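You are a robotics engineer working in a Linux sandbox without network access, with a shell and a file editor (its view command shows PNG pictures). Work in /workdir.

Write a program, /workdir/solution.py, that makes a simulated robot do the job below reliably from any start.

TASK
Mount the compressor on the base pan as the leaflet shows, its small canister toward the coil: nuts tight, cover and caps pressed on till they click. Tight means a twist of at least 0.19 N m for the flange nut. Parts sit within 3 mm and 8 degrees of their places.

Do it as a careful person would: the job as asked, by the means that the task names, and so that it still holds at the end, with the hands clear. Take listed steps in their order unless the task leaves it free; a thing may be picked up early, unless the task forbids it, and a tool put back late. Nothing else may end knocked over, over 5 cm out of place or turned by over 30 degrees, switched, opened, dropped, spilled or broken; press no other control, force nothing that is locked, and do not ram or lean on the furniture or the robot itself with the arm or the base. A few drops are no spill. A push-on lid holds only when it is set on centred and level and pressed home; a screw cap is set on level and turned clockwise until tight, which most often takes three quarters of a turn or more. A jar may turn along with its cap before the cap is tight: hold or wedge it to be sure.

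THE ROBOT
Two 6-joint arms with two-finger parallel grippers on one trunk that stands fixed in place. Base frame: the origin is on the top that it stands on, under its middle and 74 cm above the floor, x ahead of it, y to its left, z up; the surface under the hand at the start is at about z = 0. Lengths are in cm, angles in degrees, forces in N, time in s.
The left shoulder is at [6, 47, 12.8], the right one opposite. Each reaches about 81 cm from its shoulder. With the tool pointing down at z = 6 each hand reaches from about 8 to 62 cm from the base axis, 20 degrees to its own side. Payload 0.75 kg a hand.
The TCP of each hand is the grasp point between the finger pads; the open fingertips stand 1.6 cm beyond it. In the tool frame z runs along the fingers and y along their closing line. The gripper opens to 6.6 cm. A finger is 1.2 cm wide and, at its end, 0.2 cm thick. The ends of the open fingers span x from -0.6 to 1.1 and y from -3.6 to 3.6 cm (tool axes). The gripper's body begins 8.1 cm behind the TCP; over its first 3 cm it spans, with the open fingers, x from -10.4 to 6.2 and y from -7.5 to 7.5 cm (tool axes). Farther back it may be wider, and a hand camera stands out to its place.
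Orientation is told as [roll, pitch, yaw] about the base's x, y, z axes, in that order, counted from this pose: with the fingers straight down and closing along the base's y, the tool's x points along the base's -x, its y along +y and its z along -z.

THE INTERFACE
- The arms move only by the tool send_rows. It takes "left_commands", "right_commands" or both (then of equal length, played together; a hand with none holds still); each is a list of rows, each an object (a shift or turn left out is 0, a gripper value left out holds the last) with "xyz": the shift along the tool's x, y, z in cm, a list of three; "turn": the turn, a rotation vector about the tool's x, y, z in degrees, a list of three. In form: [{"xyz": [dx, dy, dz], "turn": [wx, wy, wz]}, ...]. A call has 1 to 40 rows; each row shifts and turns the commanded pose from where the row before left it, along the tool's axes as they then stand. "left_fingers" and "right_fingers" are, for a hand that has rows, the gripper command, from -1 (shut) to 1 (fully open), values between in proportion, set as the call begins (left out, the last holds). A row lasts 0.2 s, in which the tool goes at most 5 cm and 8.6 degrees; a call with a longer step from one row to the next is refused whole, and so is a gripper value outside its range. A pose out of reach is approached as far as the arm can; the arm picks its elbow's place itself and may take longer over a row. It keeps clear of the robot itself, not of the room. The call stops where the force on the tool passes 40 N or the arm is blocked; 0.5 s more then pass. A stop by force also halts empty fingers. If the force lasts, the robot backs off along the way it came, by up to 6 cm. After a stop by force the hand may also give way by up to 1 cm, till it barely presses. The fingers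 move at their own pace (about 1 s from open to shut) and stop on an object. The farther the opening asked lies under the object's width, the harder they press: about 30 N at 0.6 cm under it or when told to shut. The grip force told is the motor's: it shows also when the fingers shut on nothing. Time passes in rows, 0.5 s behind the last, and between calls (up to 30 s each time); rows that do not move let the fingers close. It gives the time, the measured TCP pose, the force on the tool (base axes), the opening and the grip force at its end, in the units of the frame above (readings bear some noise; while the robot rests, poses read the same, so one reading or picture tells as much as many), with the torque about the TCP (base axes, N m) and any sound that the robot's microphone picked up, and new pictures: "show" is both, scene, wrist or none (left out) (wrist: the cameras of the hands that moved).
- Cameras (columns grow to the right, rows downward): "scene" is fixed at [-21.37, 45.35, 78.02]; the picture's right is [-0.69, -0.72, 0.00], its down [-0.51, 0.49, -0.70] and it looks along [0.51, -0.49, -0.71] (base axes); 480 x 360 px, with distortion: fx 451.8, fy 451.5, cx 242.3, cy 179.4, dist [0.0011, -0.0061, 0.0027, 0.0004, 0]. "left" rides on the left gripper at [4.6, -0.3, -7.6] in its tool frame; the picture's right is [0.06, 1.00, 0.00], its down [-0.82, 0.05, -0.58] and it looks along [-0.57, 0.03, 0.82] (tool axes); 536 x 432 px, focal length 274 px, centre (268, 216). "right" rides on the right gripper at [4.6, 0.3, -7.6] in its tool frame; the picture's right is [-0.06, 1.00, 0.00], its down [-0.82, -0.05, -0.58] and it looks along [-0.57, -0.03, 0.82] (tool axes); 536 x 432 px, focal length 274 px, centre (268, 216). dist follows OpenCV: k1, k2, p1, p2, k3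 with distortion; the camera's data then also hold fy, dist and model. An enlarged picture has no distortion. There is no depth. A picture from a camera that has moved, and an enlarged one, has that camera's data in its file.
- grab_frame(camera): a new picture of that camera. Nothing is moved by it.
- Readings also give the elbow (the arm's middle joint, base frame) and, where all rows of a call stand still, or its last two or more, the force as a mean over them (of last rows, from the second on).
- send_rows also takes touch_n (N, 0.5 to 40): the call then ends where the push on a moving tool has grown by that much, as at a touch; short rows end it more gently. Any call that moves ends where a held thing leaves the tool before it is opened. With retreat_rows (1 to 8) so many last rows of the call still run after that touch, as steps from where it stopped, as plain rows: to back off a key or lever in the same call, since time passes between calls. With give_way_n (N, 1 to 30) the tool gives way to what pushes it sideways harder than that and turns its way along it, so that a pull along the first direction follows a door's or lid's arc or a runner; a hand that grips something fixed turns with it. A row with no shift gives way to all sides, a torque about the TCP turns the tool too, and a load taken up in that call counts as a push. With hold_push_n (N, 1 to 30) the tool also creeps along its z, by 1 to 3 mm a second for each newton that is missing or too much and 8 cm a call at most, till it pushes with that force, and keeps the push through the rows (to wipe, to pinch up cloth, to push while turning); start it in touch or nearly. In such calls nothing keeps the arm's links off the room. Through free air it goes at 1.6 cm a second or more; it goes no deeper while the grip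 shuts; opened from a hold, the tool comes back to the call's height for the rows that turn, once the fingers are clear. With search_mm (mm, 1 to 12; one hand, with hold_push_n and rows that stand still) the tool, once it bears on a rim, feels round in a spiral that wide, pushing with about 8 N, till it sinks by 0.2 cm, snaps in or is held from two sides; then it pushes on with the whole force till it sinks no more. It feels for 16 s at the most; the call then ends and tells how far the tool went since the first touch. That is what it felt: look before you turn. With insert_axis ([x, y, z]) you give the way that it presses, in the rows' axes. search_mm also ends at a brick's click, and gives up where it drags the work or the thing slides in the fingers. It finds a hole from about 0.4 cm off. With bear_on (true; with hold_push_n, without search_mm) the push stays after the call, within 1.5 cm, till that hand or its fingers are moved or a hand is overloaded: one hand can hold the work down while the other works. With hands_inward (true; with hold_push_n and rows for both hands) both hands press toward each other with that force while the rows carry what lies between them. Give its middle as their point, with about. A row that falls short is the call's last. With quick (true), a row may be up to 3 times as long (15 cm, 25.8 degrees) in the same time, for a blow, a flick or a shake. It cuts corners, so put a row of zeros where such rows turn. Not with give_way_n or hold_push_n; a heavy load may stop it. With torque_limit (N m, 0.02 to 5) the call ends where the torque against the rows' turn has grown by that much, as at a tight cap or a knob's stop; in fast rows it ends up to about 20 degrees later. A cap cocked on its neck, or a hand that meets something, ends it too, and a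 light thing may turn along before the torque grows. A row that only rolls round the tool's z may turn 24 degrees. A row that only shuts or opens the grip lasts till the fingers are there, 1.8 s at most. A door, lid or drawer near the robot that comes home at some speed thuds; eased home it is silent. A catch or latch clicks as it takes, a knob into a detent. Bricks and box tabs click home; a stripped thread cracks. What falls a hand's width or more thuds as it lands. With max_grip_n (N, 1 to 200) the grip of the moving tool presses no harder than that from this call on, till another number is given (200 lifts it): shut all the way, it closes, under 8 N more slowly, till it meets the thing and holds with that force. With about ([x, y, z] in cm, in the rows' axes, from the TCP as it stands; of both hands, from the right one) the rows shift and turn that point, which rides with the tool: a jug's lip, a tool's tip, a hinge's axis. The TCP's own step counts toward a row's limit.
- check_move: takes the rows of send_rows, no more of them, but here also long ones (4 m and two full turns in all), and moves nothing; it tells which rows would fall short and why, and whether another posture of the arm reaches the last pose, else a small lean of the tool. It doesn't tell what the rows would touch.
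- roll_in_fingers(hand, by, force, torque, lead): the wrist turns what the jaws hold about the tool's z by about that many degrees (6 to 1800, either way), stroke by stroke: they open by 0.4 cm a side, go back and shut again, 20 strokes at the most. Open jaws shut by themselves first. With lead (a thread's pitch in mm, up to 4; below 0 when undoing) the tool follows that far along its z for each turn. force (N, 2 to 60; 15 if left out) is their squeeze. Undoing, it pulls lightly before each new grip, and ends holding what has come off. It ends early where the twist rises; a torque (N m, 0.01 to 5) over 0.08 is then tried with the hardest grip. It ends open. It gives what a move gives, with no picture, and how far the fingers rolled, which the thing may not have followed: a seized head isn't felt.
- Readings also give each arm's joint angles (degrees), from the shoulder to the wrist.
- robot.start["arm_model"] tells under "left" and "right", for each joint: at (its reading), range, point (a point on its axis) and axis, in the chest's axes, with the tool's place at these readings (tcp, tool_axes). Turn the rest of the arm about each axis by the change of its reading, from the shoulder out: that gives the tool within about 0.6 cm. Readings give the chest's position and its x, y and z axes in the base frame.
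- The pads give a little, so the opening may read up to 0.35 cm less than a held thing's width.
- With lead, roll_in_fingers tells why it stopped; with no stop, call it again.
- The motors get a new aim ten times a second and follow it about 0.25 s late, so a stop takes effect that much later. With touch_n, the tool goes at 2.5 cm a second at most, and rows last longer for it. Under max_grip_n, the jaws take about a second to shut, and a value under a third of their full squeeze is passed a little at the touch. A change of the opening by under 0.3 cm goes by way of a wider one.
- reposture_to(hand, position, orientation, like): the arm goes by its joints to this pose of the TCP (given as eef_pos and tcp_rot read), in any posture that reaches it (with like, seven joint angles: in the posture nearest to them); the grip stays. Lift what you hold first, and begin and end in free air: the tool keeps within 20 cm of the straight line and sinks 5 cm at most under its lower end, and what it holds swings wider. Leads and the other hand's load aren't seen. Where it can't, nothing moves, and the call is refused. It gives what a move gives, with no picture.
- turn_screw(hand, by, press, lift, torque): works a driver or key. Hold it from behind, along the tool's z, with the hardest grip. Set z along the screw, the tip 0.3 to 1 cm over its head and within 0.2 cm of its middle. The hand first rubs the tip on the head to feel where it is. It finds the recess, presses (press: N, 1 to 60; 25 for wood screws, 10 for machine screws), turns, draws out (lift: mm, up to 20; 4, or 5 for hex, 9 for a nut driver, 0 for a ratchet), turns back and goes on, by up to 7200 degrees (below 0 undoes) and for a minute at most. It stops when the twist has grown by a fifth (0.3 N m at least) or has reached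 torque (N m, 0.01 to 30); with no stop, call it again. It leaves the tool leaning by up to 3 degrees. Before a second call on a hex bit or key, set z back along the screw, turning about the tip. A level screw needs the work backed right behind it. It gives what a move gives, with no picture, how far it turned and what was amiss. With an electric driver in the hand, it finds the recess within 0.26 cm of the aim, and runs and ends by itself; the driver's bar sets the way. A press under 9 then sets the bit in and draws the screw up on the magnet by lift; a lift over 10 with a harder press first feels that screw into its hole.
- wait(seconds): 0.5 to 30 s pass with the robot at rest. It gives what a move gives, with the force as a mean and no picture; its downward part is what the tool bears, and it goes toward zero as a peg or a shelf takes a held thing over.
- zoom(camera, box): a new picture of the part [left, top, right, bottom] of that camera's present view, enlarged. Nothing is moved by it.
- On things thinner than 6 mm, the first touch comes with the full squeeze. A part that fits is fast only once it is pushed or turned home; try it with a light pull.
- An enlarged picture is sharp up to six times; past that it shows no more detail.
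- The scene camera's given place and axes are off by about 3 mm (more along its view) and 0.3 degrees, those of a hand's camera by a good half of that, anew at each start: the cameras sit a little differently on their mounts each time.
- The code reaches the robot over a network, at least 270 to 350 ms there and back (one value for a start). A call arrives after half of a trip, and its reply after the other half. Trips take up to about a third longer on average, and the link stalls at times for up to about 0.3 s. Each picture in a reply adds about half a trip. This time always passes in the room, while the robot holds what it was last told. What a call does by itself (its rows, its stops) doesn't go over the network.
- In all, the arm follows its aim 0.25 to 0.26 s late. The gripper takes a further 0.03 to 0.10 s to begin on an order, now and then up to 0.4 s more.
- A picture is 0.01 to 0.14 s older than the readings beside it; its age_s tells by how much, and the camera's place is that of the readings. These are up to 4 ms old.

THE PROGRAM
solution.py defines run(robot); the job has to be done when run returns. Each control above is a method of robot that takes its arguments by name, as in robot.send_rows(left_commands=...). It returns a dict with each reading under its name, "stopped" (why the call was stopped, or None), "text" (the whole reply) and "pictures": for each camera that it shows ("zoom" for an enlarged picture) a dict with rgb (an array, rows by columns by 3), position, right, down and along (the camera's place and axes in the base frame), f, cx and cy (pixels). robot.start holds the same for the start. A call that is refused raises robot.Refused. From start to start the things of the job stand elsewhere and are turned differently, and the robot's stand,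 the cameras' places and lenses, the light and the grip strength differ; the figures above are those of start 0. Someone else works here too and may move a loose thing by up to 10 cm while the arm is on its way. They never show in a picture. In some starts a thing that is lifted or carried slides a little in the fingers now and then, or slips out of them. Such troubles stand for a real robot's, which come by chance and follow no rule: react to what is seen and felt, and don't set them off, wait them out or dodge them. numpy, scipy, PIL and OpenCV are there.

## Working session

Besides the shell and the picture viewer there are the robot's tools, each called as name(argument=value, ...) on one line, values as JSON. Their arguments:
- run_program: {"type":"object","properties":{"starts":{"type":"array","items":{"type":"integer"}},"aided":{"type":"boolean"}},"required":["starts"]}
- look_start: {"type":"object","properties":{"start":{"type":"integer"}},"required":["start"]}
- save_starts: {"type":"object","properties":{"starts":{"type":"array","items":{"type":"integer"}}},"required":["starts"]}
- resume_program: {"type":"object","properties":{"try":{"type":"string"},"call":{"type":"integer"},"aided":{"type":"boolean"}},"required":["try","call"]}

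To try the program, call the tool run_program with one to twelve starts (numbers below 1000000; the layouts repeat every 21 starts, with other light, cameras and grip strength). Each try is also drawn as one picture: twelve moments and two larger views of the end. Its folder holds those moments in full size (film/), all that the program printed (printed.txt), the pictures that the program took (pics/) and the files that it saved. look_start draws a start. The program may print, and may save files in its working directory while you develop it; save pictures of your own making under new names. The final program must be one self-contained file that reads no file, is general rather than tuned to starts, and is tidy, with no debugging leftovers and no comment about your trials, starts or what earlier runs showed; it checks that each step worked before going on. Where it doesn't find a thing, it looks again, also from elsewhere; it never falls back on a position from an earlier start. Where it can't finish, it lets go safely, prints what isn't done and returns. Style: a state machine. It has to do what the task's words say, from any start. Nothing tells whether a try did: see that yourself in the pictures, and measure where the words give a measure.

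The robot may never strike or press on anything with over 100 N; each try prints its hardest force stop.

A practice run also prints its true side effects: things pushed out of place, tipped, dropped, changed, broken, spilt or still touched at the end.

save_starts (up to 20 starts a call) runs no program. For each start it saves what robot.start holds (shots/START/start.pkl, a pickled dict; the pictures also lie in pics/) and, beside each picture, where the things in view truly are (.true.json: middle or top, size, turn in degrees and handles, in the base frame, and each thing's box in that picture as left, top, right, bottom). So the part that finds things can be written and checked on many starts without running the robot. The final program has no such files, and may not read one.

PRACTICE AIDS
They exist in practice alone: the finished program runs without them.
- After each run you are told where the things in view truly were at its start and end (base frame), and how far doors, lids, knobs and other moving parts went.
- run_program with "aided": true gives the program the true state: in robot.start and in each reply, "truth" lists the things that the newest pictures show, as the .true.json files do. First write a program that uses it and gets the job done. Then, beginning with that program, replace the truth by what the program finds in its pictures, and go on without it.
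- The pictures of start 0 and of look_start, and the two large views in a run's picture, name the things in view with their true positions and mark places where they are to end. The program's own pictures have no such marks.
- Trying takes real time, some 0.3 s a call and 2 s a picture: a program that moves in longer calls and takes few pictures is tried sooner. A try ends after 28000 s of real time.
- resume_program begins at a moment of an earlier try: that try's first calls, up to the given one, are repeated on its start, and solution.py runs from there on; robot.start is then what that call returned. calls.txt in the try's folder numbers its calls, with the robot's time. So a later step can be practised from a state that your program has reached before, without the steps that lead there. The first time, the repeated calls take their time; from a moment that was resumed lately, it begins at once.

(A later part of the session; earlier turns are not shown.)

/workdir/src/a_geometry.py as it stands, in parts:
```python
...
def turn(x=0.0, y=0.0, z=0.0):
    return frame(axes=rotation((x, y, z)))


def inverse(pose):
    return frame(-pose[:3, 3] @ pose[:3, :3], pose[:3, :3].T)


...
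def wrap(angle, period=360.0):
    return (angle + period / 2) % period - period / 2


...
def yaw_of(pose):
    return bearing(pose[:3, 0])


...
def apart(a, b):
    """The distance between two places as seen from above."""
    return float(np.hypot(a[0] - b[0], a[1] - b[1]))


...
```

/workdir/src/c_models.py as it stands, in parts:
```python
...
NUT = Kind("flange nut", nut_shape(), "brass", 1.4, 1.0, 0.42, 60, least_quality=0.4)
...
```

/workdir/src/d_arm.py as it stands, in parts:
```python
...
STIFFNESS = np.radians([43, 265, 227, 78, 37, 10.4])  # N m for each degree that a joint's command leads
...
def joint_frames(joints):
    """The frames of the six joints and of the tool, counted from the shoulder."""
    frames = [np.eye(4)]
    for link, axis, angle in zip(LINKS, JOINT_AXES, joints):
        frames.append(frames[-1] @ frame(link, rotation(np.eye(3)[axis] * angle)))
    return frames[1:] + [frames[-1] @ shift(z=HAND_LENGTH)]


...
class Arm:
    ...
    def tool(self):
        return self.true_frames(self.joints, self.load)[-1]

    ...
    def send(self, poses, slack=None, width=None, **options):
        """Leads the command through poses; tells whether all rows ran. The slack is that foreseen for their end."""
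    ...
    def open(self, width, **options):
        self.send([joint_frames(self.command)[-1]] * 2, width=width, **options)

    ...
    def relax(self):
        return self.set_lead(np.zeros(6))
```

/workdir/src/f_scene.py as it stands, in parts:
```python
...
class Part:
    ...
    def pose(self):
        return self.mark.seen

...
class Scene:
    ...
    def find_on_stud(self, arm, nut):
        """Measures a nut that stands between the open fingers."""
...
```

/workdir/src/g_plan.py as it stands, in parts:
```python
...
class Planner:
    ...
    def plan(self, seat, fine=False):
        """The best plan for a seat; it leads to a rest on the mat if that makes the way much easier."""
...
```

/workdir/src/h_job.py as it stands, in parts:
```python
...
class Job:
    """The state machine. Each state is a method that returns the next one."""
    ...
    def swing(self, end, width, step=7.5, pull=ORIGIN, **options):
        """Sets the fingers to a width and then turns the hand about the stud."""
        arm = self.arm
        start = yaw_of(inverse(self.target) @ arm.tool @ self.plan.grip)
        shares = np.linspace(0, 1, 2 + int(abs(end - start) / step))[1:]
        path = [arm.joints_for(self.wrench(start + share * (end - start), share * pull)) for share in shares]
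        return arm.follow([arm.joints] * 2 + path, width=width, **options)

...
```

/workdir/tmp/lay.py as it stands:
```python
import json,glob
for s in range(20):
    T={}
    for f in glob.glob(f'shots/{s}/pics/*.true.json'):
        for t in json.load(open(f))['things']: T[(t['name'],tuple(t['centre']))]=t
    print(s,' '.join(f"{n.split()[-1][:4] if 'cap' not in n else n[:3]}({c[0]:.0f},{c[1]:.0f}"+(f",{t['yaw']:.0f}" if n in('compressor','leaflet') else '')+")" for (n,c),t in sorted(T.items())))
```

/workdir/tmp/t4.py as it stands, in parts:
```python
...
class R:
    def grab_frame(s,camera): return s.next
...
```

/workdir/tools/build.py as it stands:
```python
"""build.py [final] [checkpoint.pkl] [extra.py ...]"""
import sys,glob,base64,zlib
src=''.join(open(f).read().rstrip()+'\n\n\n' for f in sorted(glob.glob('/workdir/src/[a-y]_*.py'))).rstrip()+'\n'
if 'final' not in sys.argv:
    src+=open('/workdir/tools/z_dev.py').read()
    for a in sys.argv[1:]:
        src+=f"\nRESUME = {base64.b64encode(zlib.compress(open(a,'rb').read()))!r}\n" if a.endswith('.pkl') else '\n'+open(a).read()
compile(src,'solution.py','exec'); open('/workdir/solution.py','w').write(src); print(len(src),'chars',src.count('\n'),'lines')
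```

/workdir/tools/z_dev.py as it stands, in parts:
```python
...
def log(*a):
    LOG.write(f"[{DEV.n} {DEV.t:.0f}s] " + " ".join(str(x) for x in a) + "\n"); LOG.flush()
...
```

```bash
cd /workdir && cat tools/ed.py tools/ck.py tools/survtest.py tools/tight.py tools/lg tools/mv exp/quicknut.py; ls tmp/*.py | tail -30; ls runs | tail -30
```

```text
def sub(f,a,b,n=1):
    import glob
    f=glob.glob(f'/workdir/src/{f}_*.py')[0] if len(f)==1 else f
    s=open(f).read(); assert a in s,(f,a); open(f,'w').write(s.replace(a,b) if n==0 else s.replace(a,b,n))
def cut(f,a,b,new):
    """replace from the start of a up to (not including) b"""
    import glob
    f=glob.glob(f'/workdir/src/{f}_*.py')[0] if len(f)==1 else f
    s=open(f).read(); i=s.index(a); j=s.index(b,i+1) if b else len(s); open(f,'w').write(s[:i]+new+s[j:])
exec(open('/workdir/tools/dev.py').read())
import json
def load_ck(path,robot=None):
    names={n:v for n,v in globals().items() if isinstance(v,(Kind,type))}; names.update({f"seat{i}":s for i,s in enumerate(SEATS)}); names['robot']=robot
    class U(pickle.Unpickler):
        def persistent_load(s,n): return names[n]
    return U(open(glob.glob(path)[0],'rb')).load()[0]
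def load_pic(path):
    path=glob.glob(path)[0]; d=json.load(open(path[:-4]+'.json')); d['rgb']=np.array(Image.open(path).convert('RGB')); return d
def view_of(path,arm,width=None):
    p=load_pic(path); arm.joints=joints_at(frame(-arm.shoulder)@camera_of(p)@inverse(arm.told_mount)); v=View(p,arm)
    for c in finger_corners(width or arm.width): v.hide(apply(inverse(arm.mount),swollen(c,.05)))
    return v
def pic_map(run):
    """call number -> picture path (grab_frame / zoom calls)"""
    calls=[int(l.split()[0]) for l in open(f'/workdir/runs/{run}/calls.txt') if l.split()[-1] in ('grab_frame','zoom')]
    pics=sorted(glob.glob(f'/workdir/runs/{run}/pics/*.png'),key=lambda p:int(p.split('/')[-1].split('_')[0]))
    return dict(zip(calls[::-1],pics[::-1]))
exec(open('/workdir/tools/ck.py').read())
def truth_of(s):
    T={}
    for f in glob.glob(f'/workdir/shots/{s}/pics/*.true.json'):
        for t in json.load(open(f))['things']: T[(t['name'],tuple(t['centre']))]=t
    for f in glob.glob('/workdir/runs/*/truth.pkl'):
        if int(f.split('start')[1].split('/')[0])%21==s:
            for t in pickle.load(open(f,'rb')): T[(t['name'],tuple(t['centre']))]=t
    U=[]
    for t in T.values():
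        if not any(u['name']==t['name'] and apart(u['centre'],t['centre'])<.5 for u in U): U.append(t)
    return U
def survey_views(run):
    job=load_ck(sorted(glob.glob(f'/workdir/runs/{run}/ck_*choose.pkl'))[0]); pm=pic_map(run); n0=int(sorted(glob.glob(f'/workdir/runs/{run}/ck_*choose.pkl'))[0].split('ck_')[1][:4])
    for a in job.arms: a.errors=a.errors*0
    scene=Scene(job.arms)
    V=[view_of(pm[n],job.arms['right' in pm[n]],6.6) for n in sorted(pm) if n<=n0]
    return scene,[v for a in job.arms for v in [v for v in V if v.arm is a][-len(OUTLOOKS):]]
def score(run):
    scene,views=survey_views(run); scene.take_stock(views); T=truth_of(int(run.split('start')[1])%21); out=[]
    pan=[t for t in T if t['name']=='base pan'][0]
    if not scene.the(PAN): return run,'NO PAN'
    off=(scene.the(PAN).pose[:3,3]-pan['centre'])*(1,1,0); used=set()
    for t in T:
        if t['name']=='leaflet':
            p=scene.the(LEAFLET); e=gap(upright(np.array(t['centre'])*(1,1,0)+off,t['yaw']+90)@shift(-9.65),p.pose) if p else np.ones(6)*99
            if np.abs(e).max()>1.2: out.append(f"leaflet {e[[0,1,5]].round(1)} {bool(p and p.mark.latest)}")
            continue
        if t['name'] in('nut driver',):
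            d=min(s.distance(np.array(t['centre'])*(1,1,.5)+off) for s in scene.fixtures)
            if d>0: out.append(f"MISS {t['name']} {d:.1f}")
            continue
        c=[p for p in scene.parts if p.kind.name.split()[-1] in t['name'] and ('cap' not in t['name'] or p.kind.name[:3]==t['name'][:3])]
        p=min(c,key=lambda p:apart(p.middle-off,t['centre']),default=None)
        if p is None or apart(p.middle-off,t['centre'])>2.5: out.append(f"MISS {t['name']} {t['centre'][:2]}")
        else:
            used.add(p)
            if apart(p.middle-off,t['centre'])>1.6: out.append(f"far {t['name']} {apart(p.middle-off,t['centre']):.1f}")
            if p.kind in(COMPRESSOR,RACK) and not p.mark.latest: out.append('unfit '+p.kind.name)
    out+=[f"FALSE {p.kind.name} {p.middle[:2].round()}" for p in scene.parts if p not in used and p.kind.hold]
    r=scene.the(RACK); out+=[] if r and r.mark.latest and apart(r.middle-off,np.array(pan['centre'])+(-7,-25,0))<1.5 else ['RACK?']
    return run,out
if __name__=='__main__' and len(sys.argv)>1:
    import multiprocessing as mp
    runs=[p.split('/')[-1] for a in sys.argv[1:] for p in sorted(glob.glob('/workdir/runs/'+a))]
    cv2.setNumThreads(1)
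    for r in mp.Pool(2).imap(score,runs): print(*r)
exec(open('/workdir/tools/ck.py').read())
for d in sorted(glob.glob('/workdir/runs/'+sys.argv[1])):
    ML=open(d+'/moves.txt').read().split('\n'); mv={int(l.split()[0]):l+ML[i+1] for i,l in enumerate(ML) if l[:1].isdigit()}
    L=open(d+'/log.txt').read().split('\n'); S=[(int(l[1:].split()[0]),l.split()[3],l,i) for i,l in enumerate(L) if ' STATE ' in l]
    out='';lean='';free=[]
    for (n,name,l,i),(m,nxt,_,j) in zip(S,S[1:]):
        if name not in('run_down','tighten'): continue
        if name=='run_down':
            new=l.split()[6][0]+re.search(r'lean(\S+)',l)[1]
            if new!=lean: free=[]
            lean=new
        job=load_ck(f'{d}/ck_{n:04d}_{name}.pkl'); C=[mv[k] for k in range(n+1,m+1) if k in mv and 'torque_limit' in mv[k]]
        for c in C:
            T=np.array(eval(re.search(r' T(\[.*?\])',c)[1])); t=-T@job.wrench(float(re.search(r'swing \S+ at (\S+)',c)[1]))[:3,2]
            if name=='run_down' and not(nxt=='tighten' and c is C[-1]): free.append((t,T[2])); continue
            out+=f" {name[0].upper()}{'*' if 'stopped' in c else ''}{t:.2f},{T[2]:.2f}/{re.search(r' w([\d.-]+)',c)[1]}"; g=re.search(r' g([\d.-]+)',c)[1]
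        if nxt=='choose': print(d.split('start')[1],lean,'g',g,'free',np.median(free,axis=0).round(2) if free else '',out[-84:]); out='';free=[]
#!/bin/bash
# lg run [from [to]]
awk -v a=${2:-0} -v b=${3:-99999} '{n=substr($1,2)+0; if($1!~/^\[/ || (n>=a&&n<=b))print}' /workdir/runs/$1/log.txt | sed -E 's/ +/ /g; s/\[ /[/g; s/ shown/ s/; s/ cpu[0-9]+//; s/ moved\[[^]]*\]//; s/ [0-9]+s\]/]/' | cut -c1-${W:-170}
#!/bin/bash
awk -v a=${2:-0} -v b=${3:-99999} '{if($1~/^[0-9]/)n=$1+0; if(n>=a&&n<=b)print}' /workdir/runs/$1/moves.txt | sed -E 's/ +/ /g; s/\[ /[/g; s/, / /g; s/ \{\}//; s/ None \[\]//; s/ t[0-9.]+ / /' | cut -c1-${W:-200}
_run_down = Job.run_down
def run_down(self):
    _run_down(self)
    self.reach_back(0); self.arm.rise(3); self.scene.follow_pan(self.arm); self.scene.mount(self.part, self.goal)
    return self.choose
Job.run_down = run_down
tmp/colmaps.py
tmp/colscore.py
tmp/drv.py
tmp/drv2.py
tmp/drv3.py
tmp/e.py
tmp/e70.py
tmp/e71.py
tmp/id1.py
tmp/id2.py
tmp/id3.py
tmp/id4.py
tmp/id5.py
tmp/id6.py
tmp/id7.py
tmp/id8.py
tmp/lay.py
tmp/nutz.py
tmp/stall.py
tmp/surv.py
tmp/t.py
tmp/t2.py
tmp/t3.py
tmp/t4.py
tmp/tnut.py
tmp/tpan.py
tmp/tparts.py
tmp/tplan.py
tmp/tturn.py
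tmp/v.py
040_start3
040_start4
040_start5
040_start6
040_start7
040_start9
041_start21
041_start22
041_start23
041_start24
041_start25
041_start26
041_start27
041_start28
041_start29
041_start30
041_start31
041_start32
042_start0
042_start10
042_start11
042_start13
042_start15
042_start16
042_start17
042_start18
042_start19
042_start3
042_start5
042_start8
```

```bash
cd /workdir && python3 tmp/lay.py | cut -c1-260; ls runs/042_start13 | head -20; cat runs/042_start13/printed.txt | head
```

```text
0 pan(31,0) blu(24,33) comp(38,28,152) nut(32,-24) nut(47,-4) driv(33,-39) prot(6,9) red(23,19) grom(18,-3) grom(18,-37) grom(27,-43) cove(16,5)
1 pan(31,0) blu(45,36) comp(30,25,-49) nut(14,-33) nut(15,-15) nut(38,-22) leaf(64,-8,-84) driv(33,-39) prot(36,38) red(47,11) grom(9,-3) grom(17,-25) grom(30,-28) cove(46,28)
2 pan(31,-5) blu(29,32) comp(36,21,74) nut(12,-31) nut(29,-23) nut(45,-19) leaf(61,4,-97) driv(33,-44) prot(19,25) red(25,33) grom(12,-26) grom(28,-43) grom(42,-32) cove(47,36)
3 blu(20,44) comp(20,24,97) nut(43,-24) nut(44,-0) nut(45,-29) driv(33,-39) prot(40,33) red(42,20) grom(17,-10) grom(45,-12) cove(35,24)
4 pan(26,-5) blu(23,17) comp(36,26,84) nut(15,-32) nut(38,-26) nut(38,-31) leaf(54,-9,-92) driv(28,-44) prot(19,36) red(10,5) grom(8,-34) grom(11,-17) grom(21,11) cove(33,44)
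5 pan(31,0) blu(4,21) comp(29,26,-90) nut(14,-29) nut(20,-17) nut(25,-24) leaf(58,9,-101) driv(33,-39) prot(42,22) red(8,14) grom(22,-42) grom(30,-25) grom(44,-22) cove(31,44)
6 pan(31,-10) blu(48,17) comp(8,21,-83) nut(16,-26) nut(21,-25) nut(26,-47) leaf(66,-10,-88) driv(33,-49) prot(55,21) red(42,15) grom(35,-27) grom(44,-22) grom(48,-14) cove(30,26)
7 pan(26,-5) blu(30,16) comp(34,36,154) nut(8,-22) nut(36,-42) nut(38,-22) leaf(58,-4,-86) driv(28,-44) prot(40,19) red(33,11) grom(8,-9) grom(8,-35) grom(40,-34) cove(14,19)
8 pan(31,0) blu(32,43) comp(29,25,-174) nut(17,-17) nut(31,-20) nut(31,-34) leaf(61,-11,-81) driv(33,-39) prot(18,41) red(37,38) grom(9,-18) grom(14,-29) grom(14,-3) cove(12,13)
9 pan(31,10) blu(20,38) comp(9,22,130) nut(12,-11) nut(15,-16) nut(37,-9) driv(33,-29) prot(30,31) red(43,35) grom(29,-14) grom(45,23) cove(38,59)
10 pan(31,-5) blu(25,17) comp(10,15,168) nut(18,-1) nut(18,-25) nut(47,-40) leaf(56,-2,-90) driv(33,-44) prot(38,27) red(32,34) grom(12,-15) grom(12,-10) grom(32,-27) cove(35,18)
11 pan(31,-10) blu(48,12) comp(30,14,112) nut(8,-15) nut(43,-26) nut(48,-18) leaf(63,-21,-87) driv(33,-49) prot(16,23) red(17,17) grom(14,-9) grom(30,-29) grom(31,-38) cove(37,29)
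12 pan(31,-5) comp(22,20,8) nut(15,5) nut(38,-26) nut(45,-18) leaf(66,-8,-90) prot(34,30) red(33,12) grom(32,-22) grom(47,4) grom(53,-33) cove(50,13)
13 pan(31,0) blu(31,46) comp(29,27,28) nut(37,-21) nut(46,-10) leaf(63,0,-81) driv(33,-39) prot(47,28) red(50,29) grom(14,-10) grom(15,-15) grom(17,-36) cove(48,44)
14 pan(21,-5) blu(19,25) comp(10,21,-91) nut(27,-23) nut(36,3) nut(37,-15) leaf(51,-5,-90) driv(23,-44) prot(21,30) red(38,21) grom(-3,-15) grom(6,-22) grom(20,-26) cove(22,13)
15 pan(26,-5) blu(17,27) comp(37,24,-99) nut(11,-2) nut(24,-26) nut(30,-22) leaf(60,-6,-86) driv(28,-44) prot(10,4) red(28,10) grom(6,-31) grom(31,-36) cove(6,29)
16 pan(31,0) blu(33,36) comp(25,24,-165) nut(27,-37) nut(38,-28) nut(45,-9) leaf(60,-3,-93) driv(33,-39) prot(21,36) red(44,5) grom(9,-27) grom(31,-24) grom(32,-17) cove(38,30)
17 blu(21,46) comp(24,25,-61) nut(13,-32) nut(13,-8) nut(14,-3) driv(33,-39) prot(48,21) red(38,42) grom(35,-17) grom(42,-19) grom(46,-6) cove(45,34)
18 pan(31,-10) blu(10,-8) comp(30,13,108) nut(6,-25) nut(44,-41) nut(46,-23) leaf(65,-7,-93) driv(33,-49) prot(30,31) red(41,22) grom(17,-8) grom(28,-48) grom(31,-27) cove(11,13)
19 pan(31,0) blu(4,11) comp(40,20,-88) nut(18,-10) nut(36,-30) nut(48,-1) leaf(63,-8,-84) driv(33,-39) prot(33,44) red(44,35) grom(15,-20) grom(32,-34) grom(39,-25) cove(28,26)
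calls.txt
ck_0000_survey.pkl
ck_0040_approach.pkl
ck_0040_choose.pkl
ck_0046_grasp.pkl
ck_0059_carry.pkl
ck_0063_align.pkl
ck_0067_insert.pkl
ck_0087_release.pkl
ck_0090_check.pkl
ck_0092_approach.pkl
ck_0092_choose.pkl
ck_0097_grasp.pkl
ck_0111_carry.pkl
ck_0115_align.pkl
ck_0119_insert.pkl
ck_0138_release.pkl
ck_0141_check.pkl
ck_0143_approach.pkl
ck_0143_choose.pkl
472 flange nut, run_down: the fingers missed the nut
571 flange nut, grasp: the part is not under the hand
587 flange nut, approach: the part is not where it was seen
1034 flange nut, run_down: the fingers missed the nut
```

```bash
cd /workdir && grep -n "STATE tighten\|STATE straddle" runs/042_start13/log.txt | head -20; W=230 tools/mv 042_start13 470 520; cat tmp/drv3.py
```

```text
135:[332 598s] STATE straddle flange nut left w2.84  cpu78
236:[475 1003s] STATE straddle flange nut left w1.19  cpu285
284:[530 1171s] STATE tighten flange nut left w1.19  cpu391
287:[538 1187s] STATE tighten flange nut left w2.41  cpu391
290:[545 1201s] STATE tighten flange nut left w2.4  cpu392
342:[633 1374s] STATE straddle flange nut right w2.84  cpu421
363:[770 1802s] STATE tighten flange nut left w1.42  cpu438
366:[777 1817s] STATE tighten flange nut left w2.39  cpu439
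373:[800 1886s] STATE tighten flange nut left w1.41  cpu450
378:[819 1942s] STATE tighten flange nut left w1.39  cpu451
381:[827 1958s] STATE tighten flange nut left w2.38  cpu452
410:[910 2126s] STATE straddle flange nut right w2.87  cpu465
511:[1037 2500s] STATE straddle flange nut right w1.19  cpu800
558:[1087 2659s] STATE tighten flange nut right w1.33  cpu896
561:[1094 2672s] STATE tighten flange nut right w2.48  cpu897
564:[1101 2685s] STATE tighten flange nut right w2.43  cpu898
470 l rows11 [0.08 0.99 -0.59 21.6 2.5 -56.7 ] {'left_fingers': -0.2727272727272727} pos[30.82 6.52 4.37] F[4.6 -7.2 -1.7] T[0.08 0.07 -0.1] w2.47 g0.6
 swing 30.0 at 29.9 e [0.41 0.08 -0.02]
471 l rows2 [-0.08 0.41 -0.04 0. 0. 0. ] pos[30.78 6.57 4.41] F[5.7 -7.7 -1.6] T[0.09 0.07 -0.09] w2.43 g0.1
 glide [-0.41 -0.08 0.02] went [-0.04 0.05 0.04 -0.06 -0.32 0.3 ] lead [-1.29 -0.91 0.83 0.45 0.14 -1.38]
472 l rows11 [-0.02 -0.99 0.63 -20.9 -3.1 56.5 ] {'torque_limit': 0.18 'left_fingers': -1.0} pos[30.54 5.7 4.46] F[5.3 -7.1 1.1] T[0.06 -0.02 -0.15] w0.0 g13.7 stopped in row 11 (left hand): the held thing left the tool; the comma
 swing -30.0 at -22.0 e [-0.39 -0.81 0.1 ]
473 l rows3 [0. 0. 0. 0. 0. 0.] pos[30.54 5.7 4.46] F[5.0 -6.0 0.4] T[0.04 0.02 -0.13] w0.0 g13.8
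474 l rows2 [0. 0. 0. 0. 0. 0.] {'left_fingers': -0.6363636363636364} pos[30.6 5.81 4.36] F[6.0 -4.9 -0.4] T[0.09 -0.04 -0.12] w1.19 g0.0
475 l rows12 [1.27 -0.18 -3.6 1.1 0.2 -0.1 ] pos[30.48 6.01 7.29] F[-0.4 0.1 -4.4] T[-0.15 0.01 -0.03] w1.19 g0.1
476 l rows2 [0. 0. 0. 0. 0. 0.] {'left_fingers': -0.1515151515151515} pos[30.47 5.97 7.41] F[1.0 0.7 -4.0] T[-0.07 -0.11 -0.09] w2.77 g0.0
477 l rows6 [-1.21 0.47 1.71 6.4 0.3 -20.4 ] pos[30.61 6.53 5.9] F[6.8 -7.5 -1.3] T[0.09 0.01 -0.13] w2.77 g0.1
480 l rows2 [-0.82 -0.48 0.25 0. 0. 0. ] pos[30.84 6.93 5.6] F[4.4 -7.4 -1.2] T[0.11 0.07 0.03] w2.77 g0.0
 glide [0.19 0.42 -0.4 ] went [0.26 0.4 -0.3 -0.08 0.07 0.19] lead [0.24 -0.28 0.05 -0.04 -0.08 0.56]
481 l rows2 [-0.08 0.44 0.96 0. 0. 0. ] pos[30.82 7.01 5.11] F[3.2 -4.0 1.4] T[0.09 0.04 0.04] w2.77 g0.0
 glide [-0.03 0.01 -0.45] went [-0.01 0.09 -0.49 -0.4 -0.35 0.68] lead [-0.36 0.07 0.43 -0.08 -0.08 0.25]
482 l rows2 [-0.35 0.08 0.91 0. 0. 0. ] pos[30.68 6.96 4.62] F[1.0 -1.0 3.0] T[0.13 0.06 0.02] w2.77 g0.1
 glide [-0.04 -0.02 -0.45] went [-0.13 -0.04 -0.49 -0.5 -0.37 -0.12] lead [-0.27 0.69 0.34 0.04 -0.03 0.09]
483 l rows2 [-0.43 -0.39 0.32 0. 0. 0. ] pos[30.71 6.96 4.17] F[0.2 -1.7 3.2] T[0.11 0.03 0.03] w2.77 g0.0
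 glide [0.02 0.01 -0.45] went [0.04 0. -0.45 0.01 -0.03 -0.48] lead [0.31 0.68 0.35 0.01 -0.01 0.18]
484 l rows1 [-0.05 0. 0.14 0. 0. 0. ] pos[30.75 6.97 4.07] F[0.6 -2.5 2.7] T[0.17 0.05 0.06] w2.77 g0.0
 glide [0. 0. -0.15] went [0.04 0.01 -0.1 0. -0. 0. ] lead [0.27 0.7 0.43 -0.01 -0.12 0.18]
489 l rows6 [1.04 0.5 -1.13 10.4 1.1 -27.8 ] {'left_fingers': -0.2727272727272727} pos[30.26 6.85 4.39] F[-3.9 5.8 0.3] T[-0.01 -0.01 0.05] w2.42 g0.1 stopped in row 6 (left hand): the held thing left the tool; the commanded pose 
 swing 30.0 at 13.1 e [-0.34 -0.04 0.26]
492 l rows2 [-0.79 -0.36 0.92 0. 0. 0. ] pos[30.84 6.85 3.9] F[0.3 -1.9 4.2] T[0.11 0.09 0.04] w2.43 g0.4
 glide [0.34 0.05 -0.27] went [0.61 0.03 -0.47 -0.73 -0.44 -0.05] lead [-0.01 0.11 1.1 0.11 -0.4 -0.1 ]
493 l rows8 [0.51 -0.5 -0.66 -14.5 -1.7 40.4 ] {'torque_limit': 0.18 'left_fingers': -1.0} pos[31.12 6.79 4.07] F[-6.6 4.8 -0.4] T[-0.06 0.04 0.13] w1.39 g19.7
 swing -30.0 at -29.5 e [0.06 -0.04 -0.06]
494 l rows10 [0.7 1.21 -0.41 20.6 2.5 -55.9 ] {'left_fingers': -0.2727272727272727} pos[30.4 6.83 4.07] F[6.3 -6.6 -2.3] T[0.08 0.04 -0.08] w2.41 g0.1
 swing 30.0 at 29.6 e [-0.06 0.01 -0.06]
495 l rows10 [-0.03 -1.2 0.52 -20.4 -2.7 56.1 ] {'torque_limit': 0.18 'left_fingers': -1.0} pos[31.2 6.91 4.11] F[-5.8 6.8 0.3] T[-0.01 -0.07 0.1] w1.36 g19.6
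 swing -30.0 at -30.0 e [0.14 0.08 -0.02]
496 l rows11 [0.83 1.2 -0.33 20.6 2.5 -56.4 ] {'left_fingers': -0.2727272727272727} pos[30.34 6.77 4.18] F[5.0 -6.0 -2.5] T[0.03 0.06 -0.04] w2.37 g0.0
 swing 30.0 at 29.9 e [-0.13 -0.05 0.05]
497 l rows10 [-0.09 -1.28 0.61 -20.4 -2.7 56.4 ] {'torque_limit': 0.18 'left_fingers': -1.0} pos[31.12 6.88 4.19] F[-6.0 6.0 0.3] T[-0.02 -0.02 0.14] w1.39 g19.8
 swing -30.0 at -29.9 e [0.05 0.05 0.06]
498 l rows10 [0.74 1.15 -0.27 21. 2.5 -56.3 ] {'left_fingers': -0.2727272727272727} pos[30.47 6.78 4.16] F[4.3 -6.0 -2.9] T[-0.02 0.0 -0.11] w2.38 g0.0
 swing 30.0 at 29.9 e [0.02 -0.04 0.03]
499 l rows10 [-0.13 -1.15 0.58 -20.8 -2.8 56.3 ] {'torque_limit': 0.18 'left_fingers': -1.0} pos[30.98 6.74 4.12] F[-7.6 5.8 0.2] T[-0.07 0.0 0.14] w1.37 g20.1
 swing -30.0 at -29.8 e [-0.09 -0.09 -0.01]
500 l rows10 [0.57 1.13 -0.4 21. 2.5 -56.1 ] {'left_fingers': -0.2727272727272727} pos[30.43 6.89 4.08] F[4.7 -5.3 -2.7] T[-0.01 0.02 -0.07] w2.35 g0.0
 swing 30.0 at 29.8 e [-0.03 0.06 -0.05]
501 l rows10 [0.01 -1.14 0.54 -20.4 -2.8 56.3 ] {'torque_limit': 0.18 'left_fingers': -1.0} pos[31.07 6.8 4.11] F[-8.5 6.7 1.1] T[0.04 -0.09 0.07] w1.35 g20.1
 swing -30.0 at -30.2 e [0. -0.03 -0.02]
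502 l rows11 [0.67 1.16 -0.38 20.8 2.5 -56.5 ] {'left_fingers': -0.2727272727272727} pos[30.53 6.86 4.16] F[5.2 -6.4 -1.7] T[0.05 0.06 -0.05] w2.38 g0.0
 swing 30.0 at 30.0 e [0.07 0.05 0.02]
505 l rows10 [-0.08 -1.01 0.6 -20.8 -2.5 56.4 ] {'torque_limit': 0.18 'left_fingers': -1.0} pos[31.04 6.83 4.15] F[-6.0 6.4 1.0] T[0.03 -0.04 0.09] w1.37 g20.0
 swing -30.0 at -29.7 e [0.02 -0. 0.01]
506 l rows10 [0.69 1.15 -0.34 20.7 2.3 -56.1 ] {'left_fingers': -0.2727272727272727} pos[30.44 6.79 4.1] F[5.0 -6.2 -2.3] T[0.06 0.06 -0.1] w2.36 g0.1
 swing 30.0 at 29.8 e [0.02 -0.03 -0.04]
507 l rows10 [-0.1 -1.15 0.52 -20.3 -2.8 56.3 ] {'torque_limit': 0.18 'left_fingers': -1.0} pos[31.0 6.85 4.13] F[-7.0 6.0 -0.3] T[-0.05 0.02 0.17] w1.37 g19.5
 swing -30.0 at -29.8 e [-0.04 0.03 -0.01]
508 l rows10 [0.69 1.11 -0.36 21.1 2.6 -56. ] {'left_fingers': -0.2727272727272727} pos[30.44 6.81 4.24] F[5.6 -7.3 -2.5] T[0.04 0.03 -0.12] w2.38 g0.1
 swing 30.0 at 29.6 e [0.02 -0. 0.1 ]
509 l rows10 [-0.13 -1.14 0.66 -20.8 -2.7 56. ] {'torque_limit': 0.18 'left_fingers': -1.0} pos[30.87 6.74 4.16] F[-7.1 6.8 0.3] T[-0.02 0.05 0.16] w1.37 g19.8
 swing -30.0 at -29.9 e [-0.15 -0.1 0.03]
510 l rows10 [0.52 1.08 -0.38 20.6 2.2 -56.3 ] {'left_fingers': -0.2727272727272727} pos[30.6 6.99 4.07] F[4.9 -7.0 -2.0] T[0.04 0.06 -0.09] w2.37 g0.1
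 swing 30.0 at 30.0 e [0.17 0.18 -0.07]
511 l rows1 [0.52 0.16 0.23 0. 0. 0. ] pos[30.51 6.78 4.21] F[-2.1 5.2 -2.3] T[-0.07 -0.05 -0.07] w2.37 g0.0
 glide [-0.17 -0.18 0.07] went [-0.1 -0.21 0.14 -0.01 -0.19 0.05] lead [-0.75 0.05 -0.28 0.44 -0.32 -0.83]
512 l rows11 [-0.56 -1.02 0.34 -20.5 -2.5 56.6 ] {'torque_limit': 0.18 'left_fingers': -1.0} pos[30.85 6.72 4.16] F[-6.7 6.6 0.9] T[-0.08 0.0 0.14] w1.38 g19.7
 swing -30.0 at -30.0 e [-0.17 -0.12 0.02]
513 l rows10 [0.48 1.1 -0.4 20.6 2.3 -56.4 ] {'left_fingers': -0.2727272727272727} pos[30.54 6.9 4.1] F[5.1 -5.8 -2.1] T[0.11 0.06 -0.05] w2.39 g0.1
 swing 30.0 at 29.9 e [0.12 0.08 -0.04]
514 l rows10 [-0.04 -1.01 0.54 -20.5 -2.9 56.4 ] {'torque_limit': 0.18 'left_fingers': -1.0} pos[30.87 6.74 4.08] F[-7.2 6.4 -0.2] T[-0.08 -0.01 0.1] w1.38 g19.8
 swing -30.0 at -30.0 e [-0.17 -0.07 -0.07]
515 l rows11 [0.5 1.13 -0.47 21.2 2.9 -56.2 ] {'left_fingers': -0.2727272727272727} pos[30.63 6.9 4.19] F[5.4 -7.4 -2.5] T[0.07 0.1 -0.09] w2.36 g0.0
 swing 30.0 at 29.8 e [0.22 0.07 0.06]
518 l rows1 [-0.1 0.33 0.04 0. 0. 0. ] pos[30.35 6.87 4.08] F[5.7 -6.9 -1.8] T[0.06 0.04 -0.06] w2.36 g0.2
 glide [-0.33 -0.05 -0.06] went [-0.29 -0.06 -0.11 0.01 0.01 0. ] lead [-0.83 -0.68 0.47 1. 0.18 -1.63]
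519 l rows10 [-0.06 -1.15 0.51 -20.4 -3.1 56.3 ] {'torque_limit': 0.18 'left_fingers': -1.0} pos[30.86 6.87 4.1] F[-6.3 6.7 0.3] T[-0.05 0.01 0.16] w1.38 g20.2
 swing -30.0 at -29.6 e [-0.07 -0. -0.04]
520 l rows10 [0.65 1.1 -0.4 20.9 2.6 -56. ] {'left_fingers': -0.2727272727272727} pos[30.3 6.86 4.2] F[5.6 -6.9 -2.3] T[0.07 0.07 -0.1] w2.4 g0.0
 swing 30.0 at 29.8 e [-0.01 -0.02 0.07]
exec(open('/workdir/tools/ck.py').read())
def driver_shape(R=3.05,H=0.5,r=1.35,h=6.0,g=1.55,g0=10.2,g1=18.2):
    s=Shape(0.2).ring(R,0,side=1).ring(R,H).solid(cylinder(R,0,H)).barrel(r,H,h).ring(r,H,side=1).ring(r,h)
    return s.barrel(g,g0,g1).ring(g,g0,side=1).ring(g,g1,side=-1)
ims=[]
for RUN,ck,n,arm in (('042_start18','0341_recover',None,1),('042_start16','*_finish',None,1)):
    job=load_ck(f'/workdir/runs/{RUN}/ck_{ck}.pkl'); pm=pic_map(RUN); a=job.arms[arm]
    ns=[k for k in sorted(pm) if 'right' in pm[k]][1:3]
    for k in ns:
        v=view_of(pm[k],a,6.6); s=driver_shape(); place=job.scene.fixtures[-1].middle*(1,1,0)
        C=twice(inverse(v.camera))@np.diag([1,1,.3,.5,.5,.01]); f=v.fit(s,[inverse(v.camera)@frame(place)],C@C.T); print(RUN,k,f.quality,f.shown,(v.camera@f.pose)[:3,3])
        im=draw(v,[(s,f.pose)],3); c=(v.project(apply(f.pose,(0,0,11)))*3).astype(int); ims.append(im[max(0,c[1]-200):c[1]+200,max(0,c[0]-160):c[0]+160])
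sheet(ims,4)
```

```bash
cd /workdir && W=230 tools/mv 042_start13 521 555 | grep -v glide; cat > exp/twist.py <<'EOF'
def tighten(self):
    arm, nut = self.arm, self.part
    def truth():
        DEV.grab_frame(camera=arm.hand)
        c = [t for t in DEV.truth if "nut" in t["name"] and "driver" not in t["name"]]
        t = min(c, key=lambda t: apart(t["centre"], nut.pose[:3, 3]), default=None); p = [t for t in DEV.truth if "pan" in t["name"]]
        return (t and (t["yaw"], t["centre"])), (p and p[0]["yaw"])
    def note(tag):
        T = np.mean([DEV.wait(seconds=0.5)[arm.hand + "_torque"] for _ in range(4)], axis=0)
        log(tag, f"ang{yaw_of(inverse(self.target) @ arm.tool @ self.plan.grip):.1f} t6 {-T @ arm.tool[:3, 2]:.3f} Tz {T[2]:.3f} lead6 {arm.lead[5] * STIFFNESS[5]:.3f} w{arm.width}", truth())
    for way, total, step in ((-1, 24, 3), (1, 48, 3), (-1, 60, 3), (-1, 24, 3)):
        self.swing(0, NUT.width + 1); self.scene.find_on_stud(arm, nut)
        flat = wrap(yaw_of(inverse(self.target) @ nut.pose) + way * 15, 60) - way * 15
        self.swing(flat - way * 4, NUT.width + 1); self.swing(flat, NUT.width + 1); arm.lead = arm.slack
        note("open")
        arm.open(0); note("shut")
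        for k in range(total // step):
            P = joint_frames(arm.command)[-1]
            about = self.plan.grip
            arm.send([P @ about @ turn(z=way * step) @ inverse(about)]); note(f"step{way * step * (k + 1)}")
        arm.relax(); arm.open(NUT.width + 1); note("free")
    return None
Job.tighten = tighten
EOF
python3 tools/build.py runs/042_start13/ck_0530_tighten.pkl exp/twist.py
```

```text
521 l rows10 [-0.09 -1.2 0.62 -20.4 -3. 56.3 ] {'torque_limit': 0.18 'left_fingers': -1.0} pos[30.59 6.67 4.17] F[-7.9 6.9 1.3] T[-0.01 -0.02 0.12] w1.36 g20.5
 swing -30.0 at -30.3 e [-0.36 -0.2 0.03]
522 l rows11 [0.29 1.06 -0.44 21.4 2.6 -56.5 ] {'left_fingers': -0.2727272727272727} pos[30.65 7.02 4.14] F[5.1 -6.2 -2.4] T[0.06 0.07 -0.12] w2.35 g0.3
 swing 30.0 at 29.9 e [0.35 0.16 0.01]
523 l rows2 [0. 0.39 0.01 0. 0. 0. ] pos[30.44 6.96 4.13] F[5.2 -7.7 -2.6] T[0.08 0.06 -0.08] w2.34 g0.0
524 l rows11 [-0.04 -1.03 0.57 -21.1 -3.1 56.4 ] {'torque_limit': 0.18 'left_fingers': -1.0} pos[30.46 6.63 4.08] F[-8.7 6.6 -0.3] T[-0.03 0.03 0.08] w1.36 g19.9
 swing -30.0 at -30.1 e [-0.48 -0.25 -0.05]
525 l rows11 [0.22 0.99 -0.56 21.3 2.2 -56.3 ] {'left_fingers': -0.2727272727272727} pos[30.64 7.07 4.13] F[4.7 -6.9 -2.4] T[0.09 0.06 -0.06] w2.48 g0.2
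 swing 30.0 at 30.0 e [0.34 0.2 -0. ]
526 l rows2 [0.05 0.39 0.02 0. 0. 0. ] pos[30.48 6.97 4.14] F[5.2 -5.9 -1.3] T[0.06 0.06 -0.06] w2.45 g0.1
527 l rows11 [-0.05 -0.99 0.58 -21. -3.1 56.6 ] {'torque_limit': 0.18 'left_fingers': -1.0} pos[30.22 6.45 4.16] F[-9.4 6.2 0.5] T[-0.06 0.01 0.17] w1.2 g20.4
 swing -30.0 at -30.6 e [-0.74 -0.42 0.02]
528 l rows11 [-0.09 0.9 -0.57 21.6 2.6 -56.7 ] {'left_fingers': -0.2727272727272727} pos[30.63 7.04 4.07] F[3.7 -6.6 -1.9] T[0.1 0.09 -0.08] w2.47 g0.8
 swing 30.0 at 30.2 e [0.33 0.17 -0.06]
529 l rows2 [0.04 0.37 -0.04 0. 0. 0. ] pos[30.62 7.04 4.08] F[4.8 -7.4 -2.6] T[0.07 0.1 -0.11] w2.42 g0.3
530 l rows11 [0.07 -0.85 0.53 -20.9 -2.9 56.7 ] {'torque_limit': 0.18 'left_fingers': -1.0} pos[30.14 6.43 4.09] F[-9.7 7.8 0.8] T[-0.03 -0.11 0.2] w1.19 g19.5
 swing -30.0 at -30.6 e [-0.81 -0.46 -0.04]
531 l rows9 [-0.16 0.78 -0.66 17.8 1.9 -47.4 ] {'left_fingers': -0.2727272727272727} pos[30.79 7.15 4.1] F[2.8 -5.8 -1.9] T[0.06 0.1 -0.13] w2.45 g0.9
 swing 20.0 at 19.9 e [0.41 0.25 -0.02]
534 l rows2 [-0.13 0.55 -0.06 0. 0. 0. ] pos[30.73 7.28 4.26] F[6.4 -6.8 -1.6] T[0.08 0.04 -0.08] w2.4 g0.4
535 l rows16 [-0.05 -0.52 0.67 -14.6 -2. 37.8 ] {'torque_limit': 0.3 'left_fingers': -1.0} pos[30.51 6.89 4.22] F[-8.5 6.8 1.2] T[-0.11 0.0 0.19] w1.41 g19.7
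 swing -20.0 at -19.7 e [-0.15 -0.29 0.09]
536 l rows8 [0.11 1. -0.39 14.2 1.3 -37. ] {'left_fingers': -0.2727272727272727} pos[30.55 7.39 4.04] F[5.5 -6.6 -1.7] T[0.04 0.02 -0.09] w2.41 g0.1
 swing 20.0 at 19.7 e [0.33 0.24 -0.09]
539 l rows3 [0.71 0.26 -0.33 -0.1 0.6 -0.3 ] {'left_fingers': -0.2727272727272727} pos[30.26 7.23 4.15] F[0.8 -1.0 -4.1] T[-0.02 0.04 -0.08] w2.41 g0.1
 swing 20.0 at 20.2 e [0.04 0.04 0.02]
542 l rows16 [-0.61 -0.91 0.95 -14.2 -2.5 37.7 ] {'torque_limit': 0.3 'left_fingers': -1.0} pos[30.49 6.92 4.18] F[-5.9 6.6 2.1] T[-0.04 -0.01 0.19] w1.42 g20.1
 swing -20.0 at -20.1 e [-0.16 -0.27 0.06]
543 l rows8 [0.13 0.98 -0.42 14.1 1.3 -37.5 ] {'left_fingers': -0.2727272727272727} pos[30.37 7.36 4.01] F[5.9 -6.7 -1.6] T[0.04 0.04 -0.07] w2.4 g0.0
 swing 20.0 at 19.8 e [0.15 0.19 -0.11]
546 l rows3 [0.65 0.1 -0.36 0.1 0.6 0. ] {'left_fingers': -0.2727272727272727} pos[30.19 7.33 4.12] F[-0.4 1.4 -3.7] T[0.07 -0.01 -0.12] w2.4 g0.1
 swing 20.0 at 20.0 e [-0.02 0.13 -0.03]
549 l rows16 [-0.16 -1. 0.75 -13.9 -1.5 37.5 ] {'torque_limit': 0.3 'left_fingers': -1.0} pos[30.46 6.83 4.2] F[-8.1 7.3 0.4] T[0.01 -0.1 0.17] w1.4 g20.1
 swing -20.0 at -20.2 e [-0.15 -0.38 0.08]
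550 l rows8 [0.04 1.04 -0.43 14.2 1.4 -37.6 ] {'left_fingers': -0.2727272727272727} pos[30.47 7.17 4.17] F[4.8 -6.1 -0.9] T[0.09 0.05 0.03] w2.39 g0.1
 swing 20.0 at 20.2 e [0.31 -0.02 0.05]
553 l rows5 [-0.02 -0.58 0.59 -7.3 -1.4 18.9 ] {'left_fingers': -0.1515151515151515} pos[30.62 7.2 4.16] F[-5.3 5.6 1.0] T[0.0 -0.04 0.11] w2.82 g0.0
 swing 0 at -0.0 e [0.25 -0.03 0.05]
554 l rows12 [1.41 -0.08 -3.89 1.1 0.8 -0.2 ] pos[30.76 7.29 7.15] F[0.3 -0.3 -4.5] T[-0.08 -0.03 -0.05] w2.82 g0.1
405770 chars 1933 lines
```

resume_program(try="042_start13", call=530, aided=true)

```text
start 13: the program ran to its end; ended at 1640 s after 404 calls; force stops 0; side effects: none; picture: runs/043_start13/film.png
truly, at the start (base frame, cm): compressor middle [28.6, 26.6, 6.4], turned 28.0 degrees; rubber grommet middle [15.3, -15.2, 0.8], turned 157.0 degrees; rubber grommet middle [16.6, -36.2, 0.8], turned 105.0 degrees; rubber grommet middle [13.8, -10.5, 0.8], turned -170.0 degrees; overload protector middle [46.8, 27.6, 0.7], turned -65.0 degrees; flange nut middle [36.8, -20.8, 0.5], turned 138.0 degrees; flange nut middle [46.2, -10.4, 0.5], turned -67.0 degrees; terminal cover middle [47.6, 43.5, 1.2], turned 28.0 degrees; red pipe cap middle [50.4, 29.4, 0.8], turned -33.0 degrees; blue pipe cap middle [31.4, 46.2, 0.8], turned 156.0 degrees; base pan middle [31.0, 0.0, 3.9], turned -90.0 degrees; leaflet middle [62.6, 0.5, 13.3], turned -81.0 degrees; nut driver middle [33.0, -39.0, 9.3], turned -90.0 degrees
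truly, at the end (base frame, cm): compressor middle [27.1, 1.2, 8.7], turned -84.0 degrees; rubber grommet middle [21.7, 0.7, 1.5], turned -63.0 degrees; rubber grommet middle [29.9, 6.7, 1.5], turned -45.0 degrees; overload protector middle [46.8, 27.6, 0.7], turned -65.0 degrees; flange nut middle [29.9, 6.6, 3.1], turned -175.0 degrees; flange nut middle [28.5, -33.6, 0.5], turned -35.0 degrees; flange nut middle [46.2, -10.4, 0.5], turned -67.0 degrees; terminal cover middle [47.6, 43.5, 1.2], turned 28.0 degrees; red pipe cap middle [50.4, 29.4, 0.8], turned -33.0 degrees; blue pipe cap middle [31.4, 46.2, 0.8], turned 156.0 degrees; base pan middle [29.5, 1.6, 3.9], turned -84.0 degrees; nut driver middle [33.0, -39.0, 9.3], turned -90.0 degrees; leaflet middle [62.6, 0.5, 13.3], turned -81.0 degrees
```

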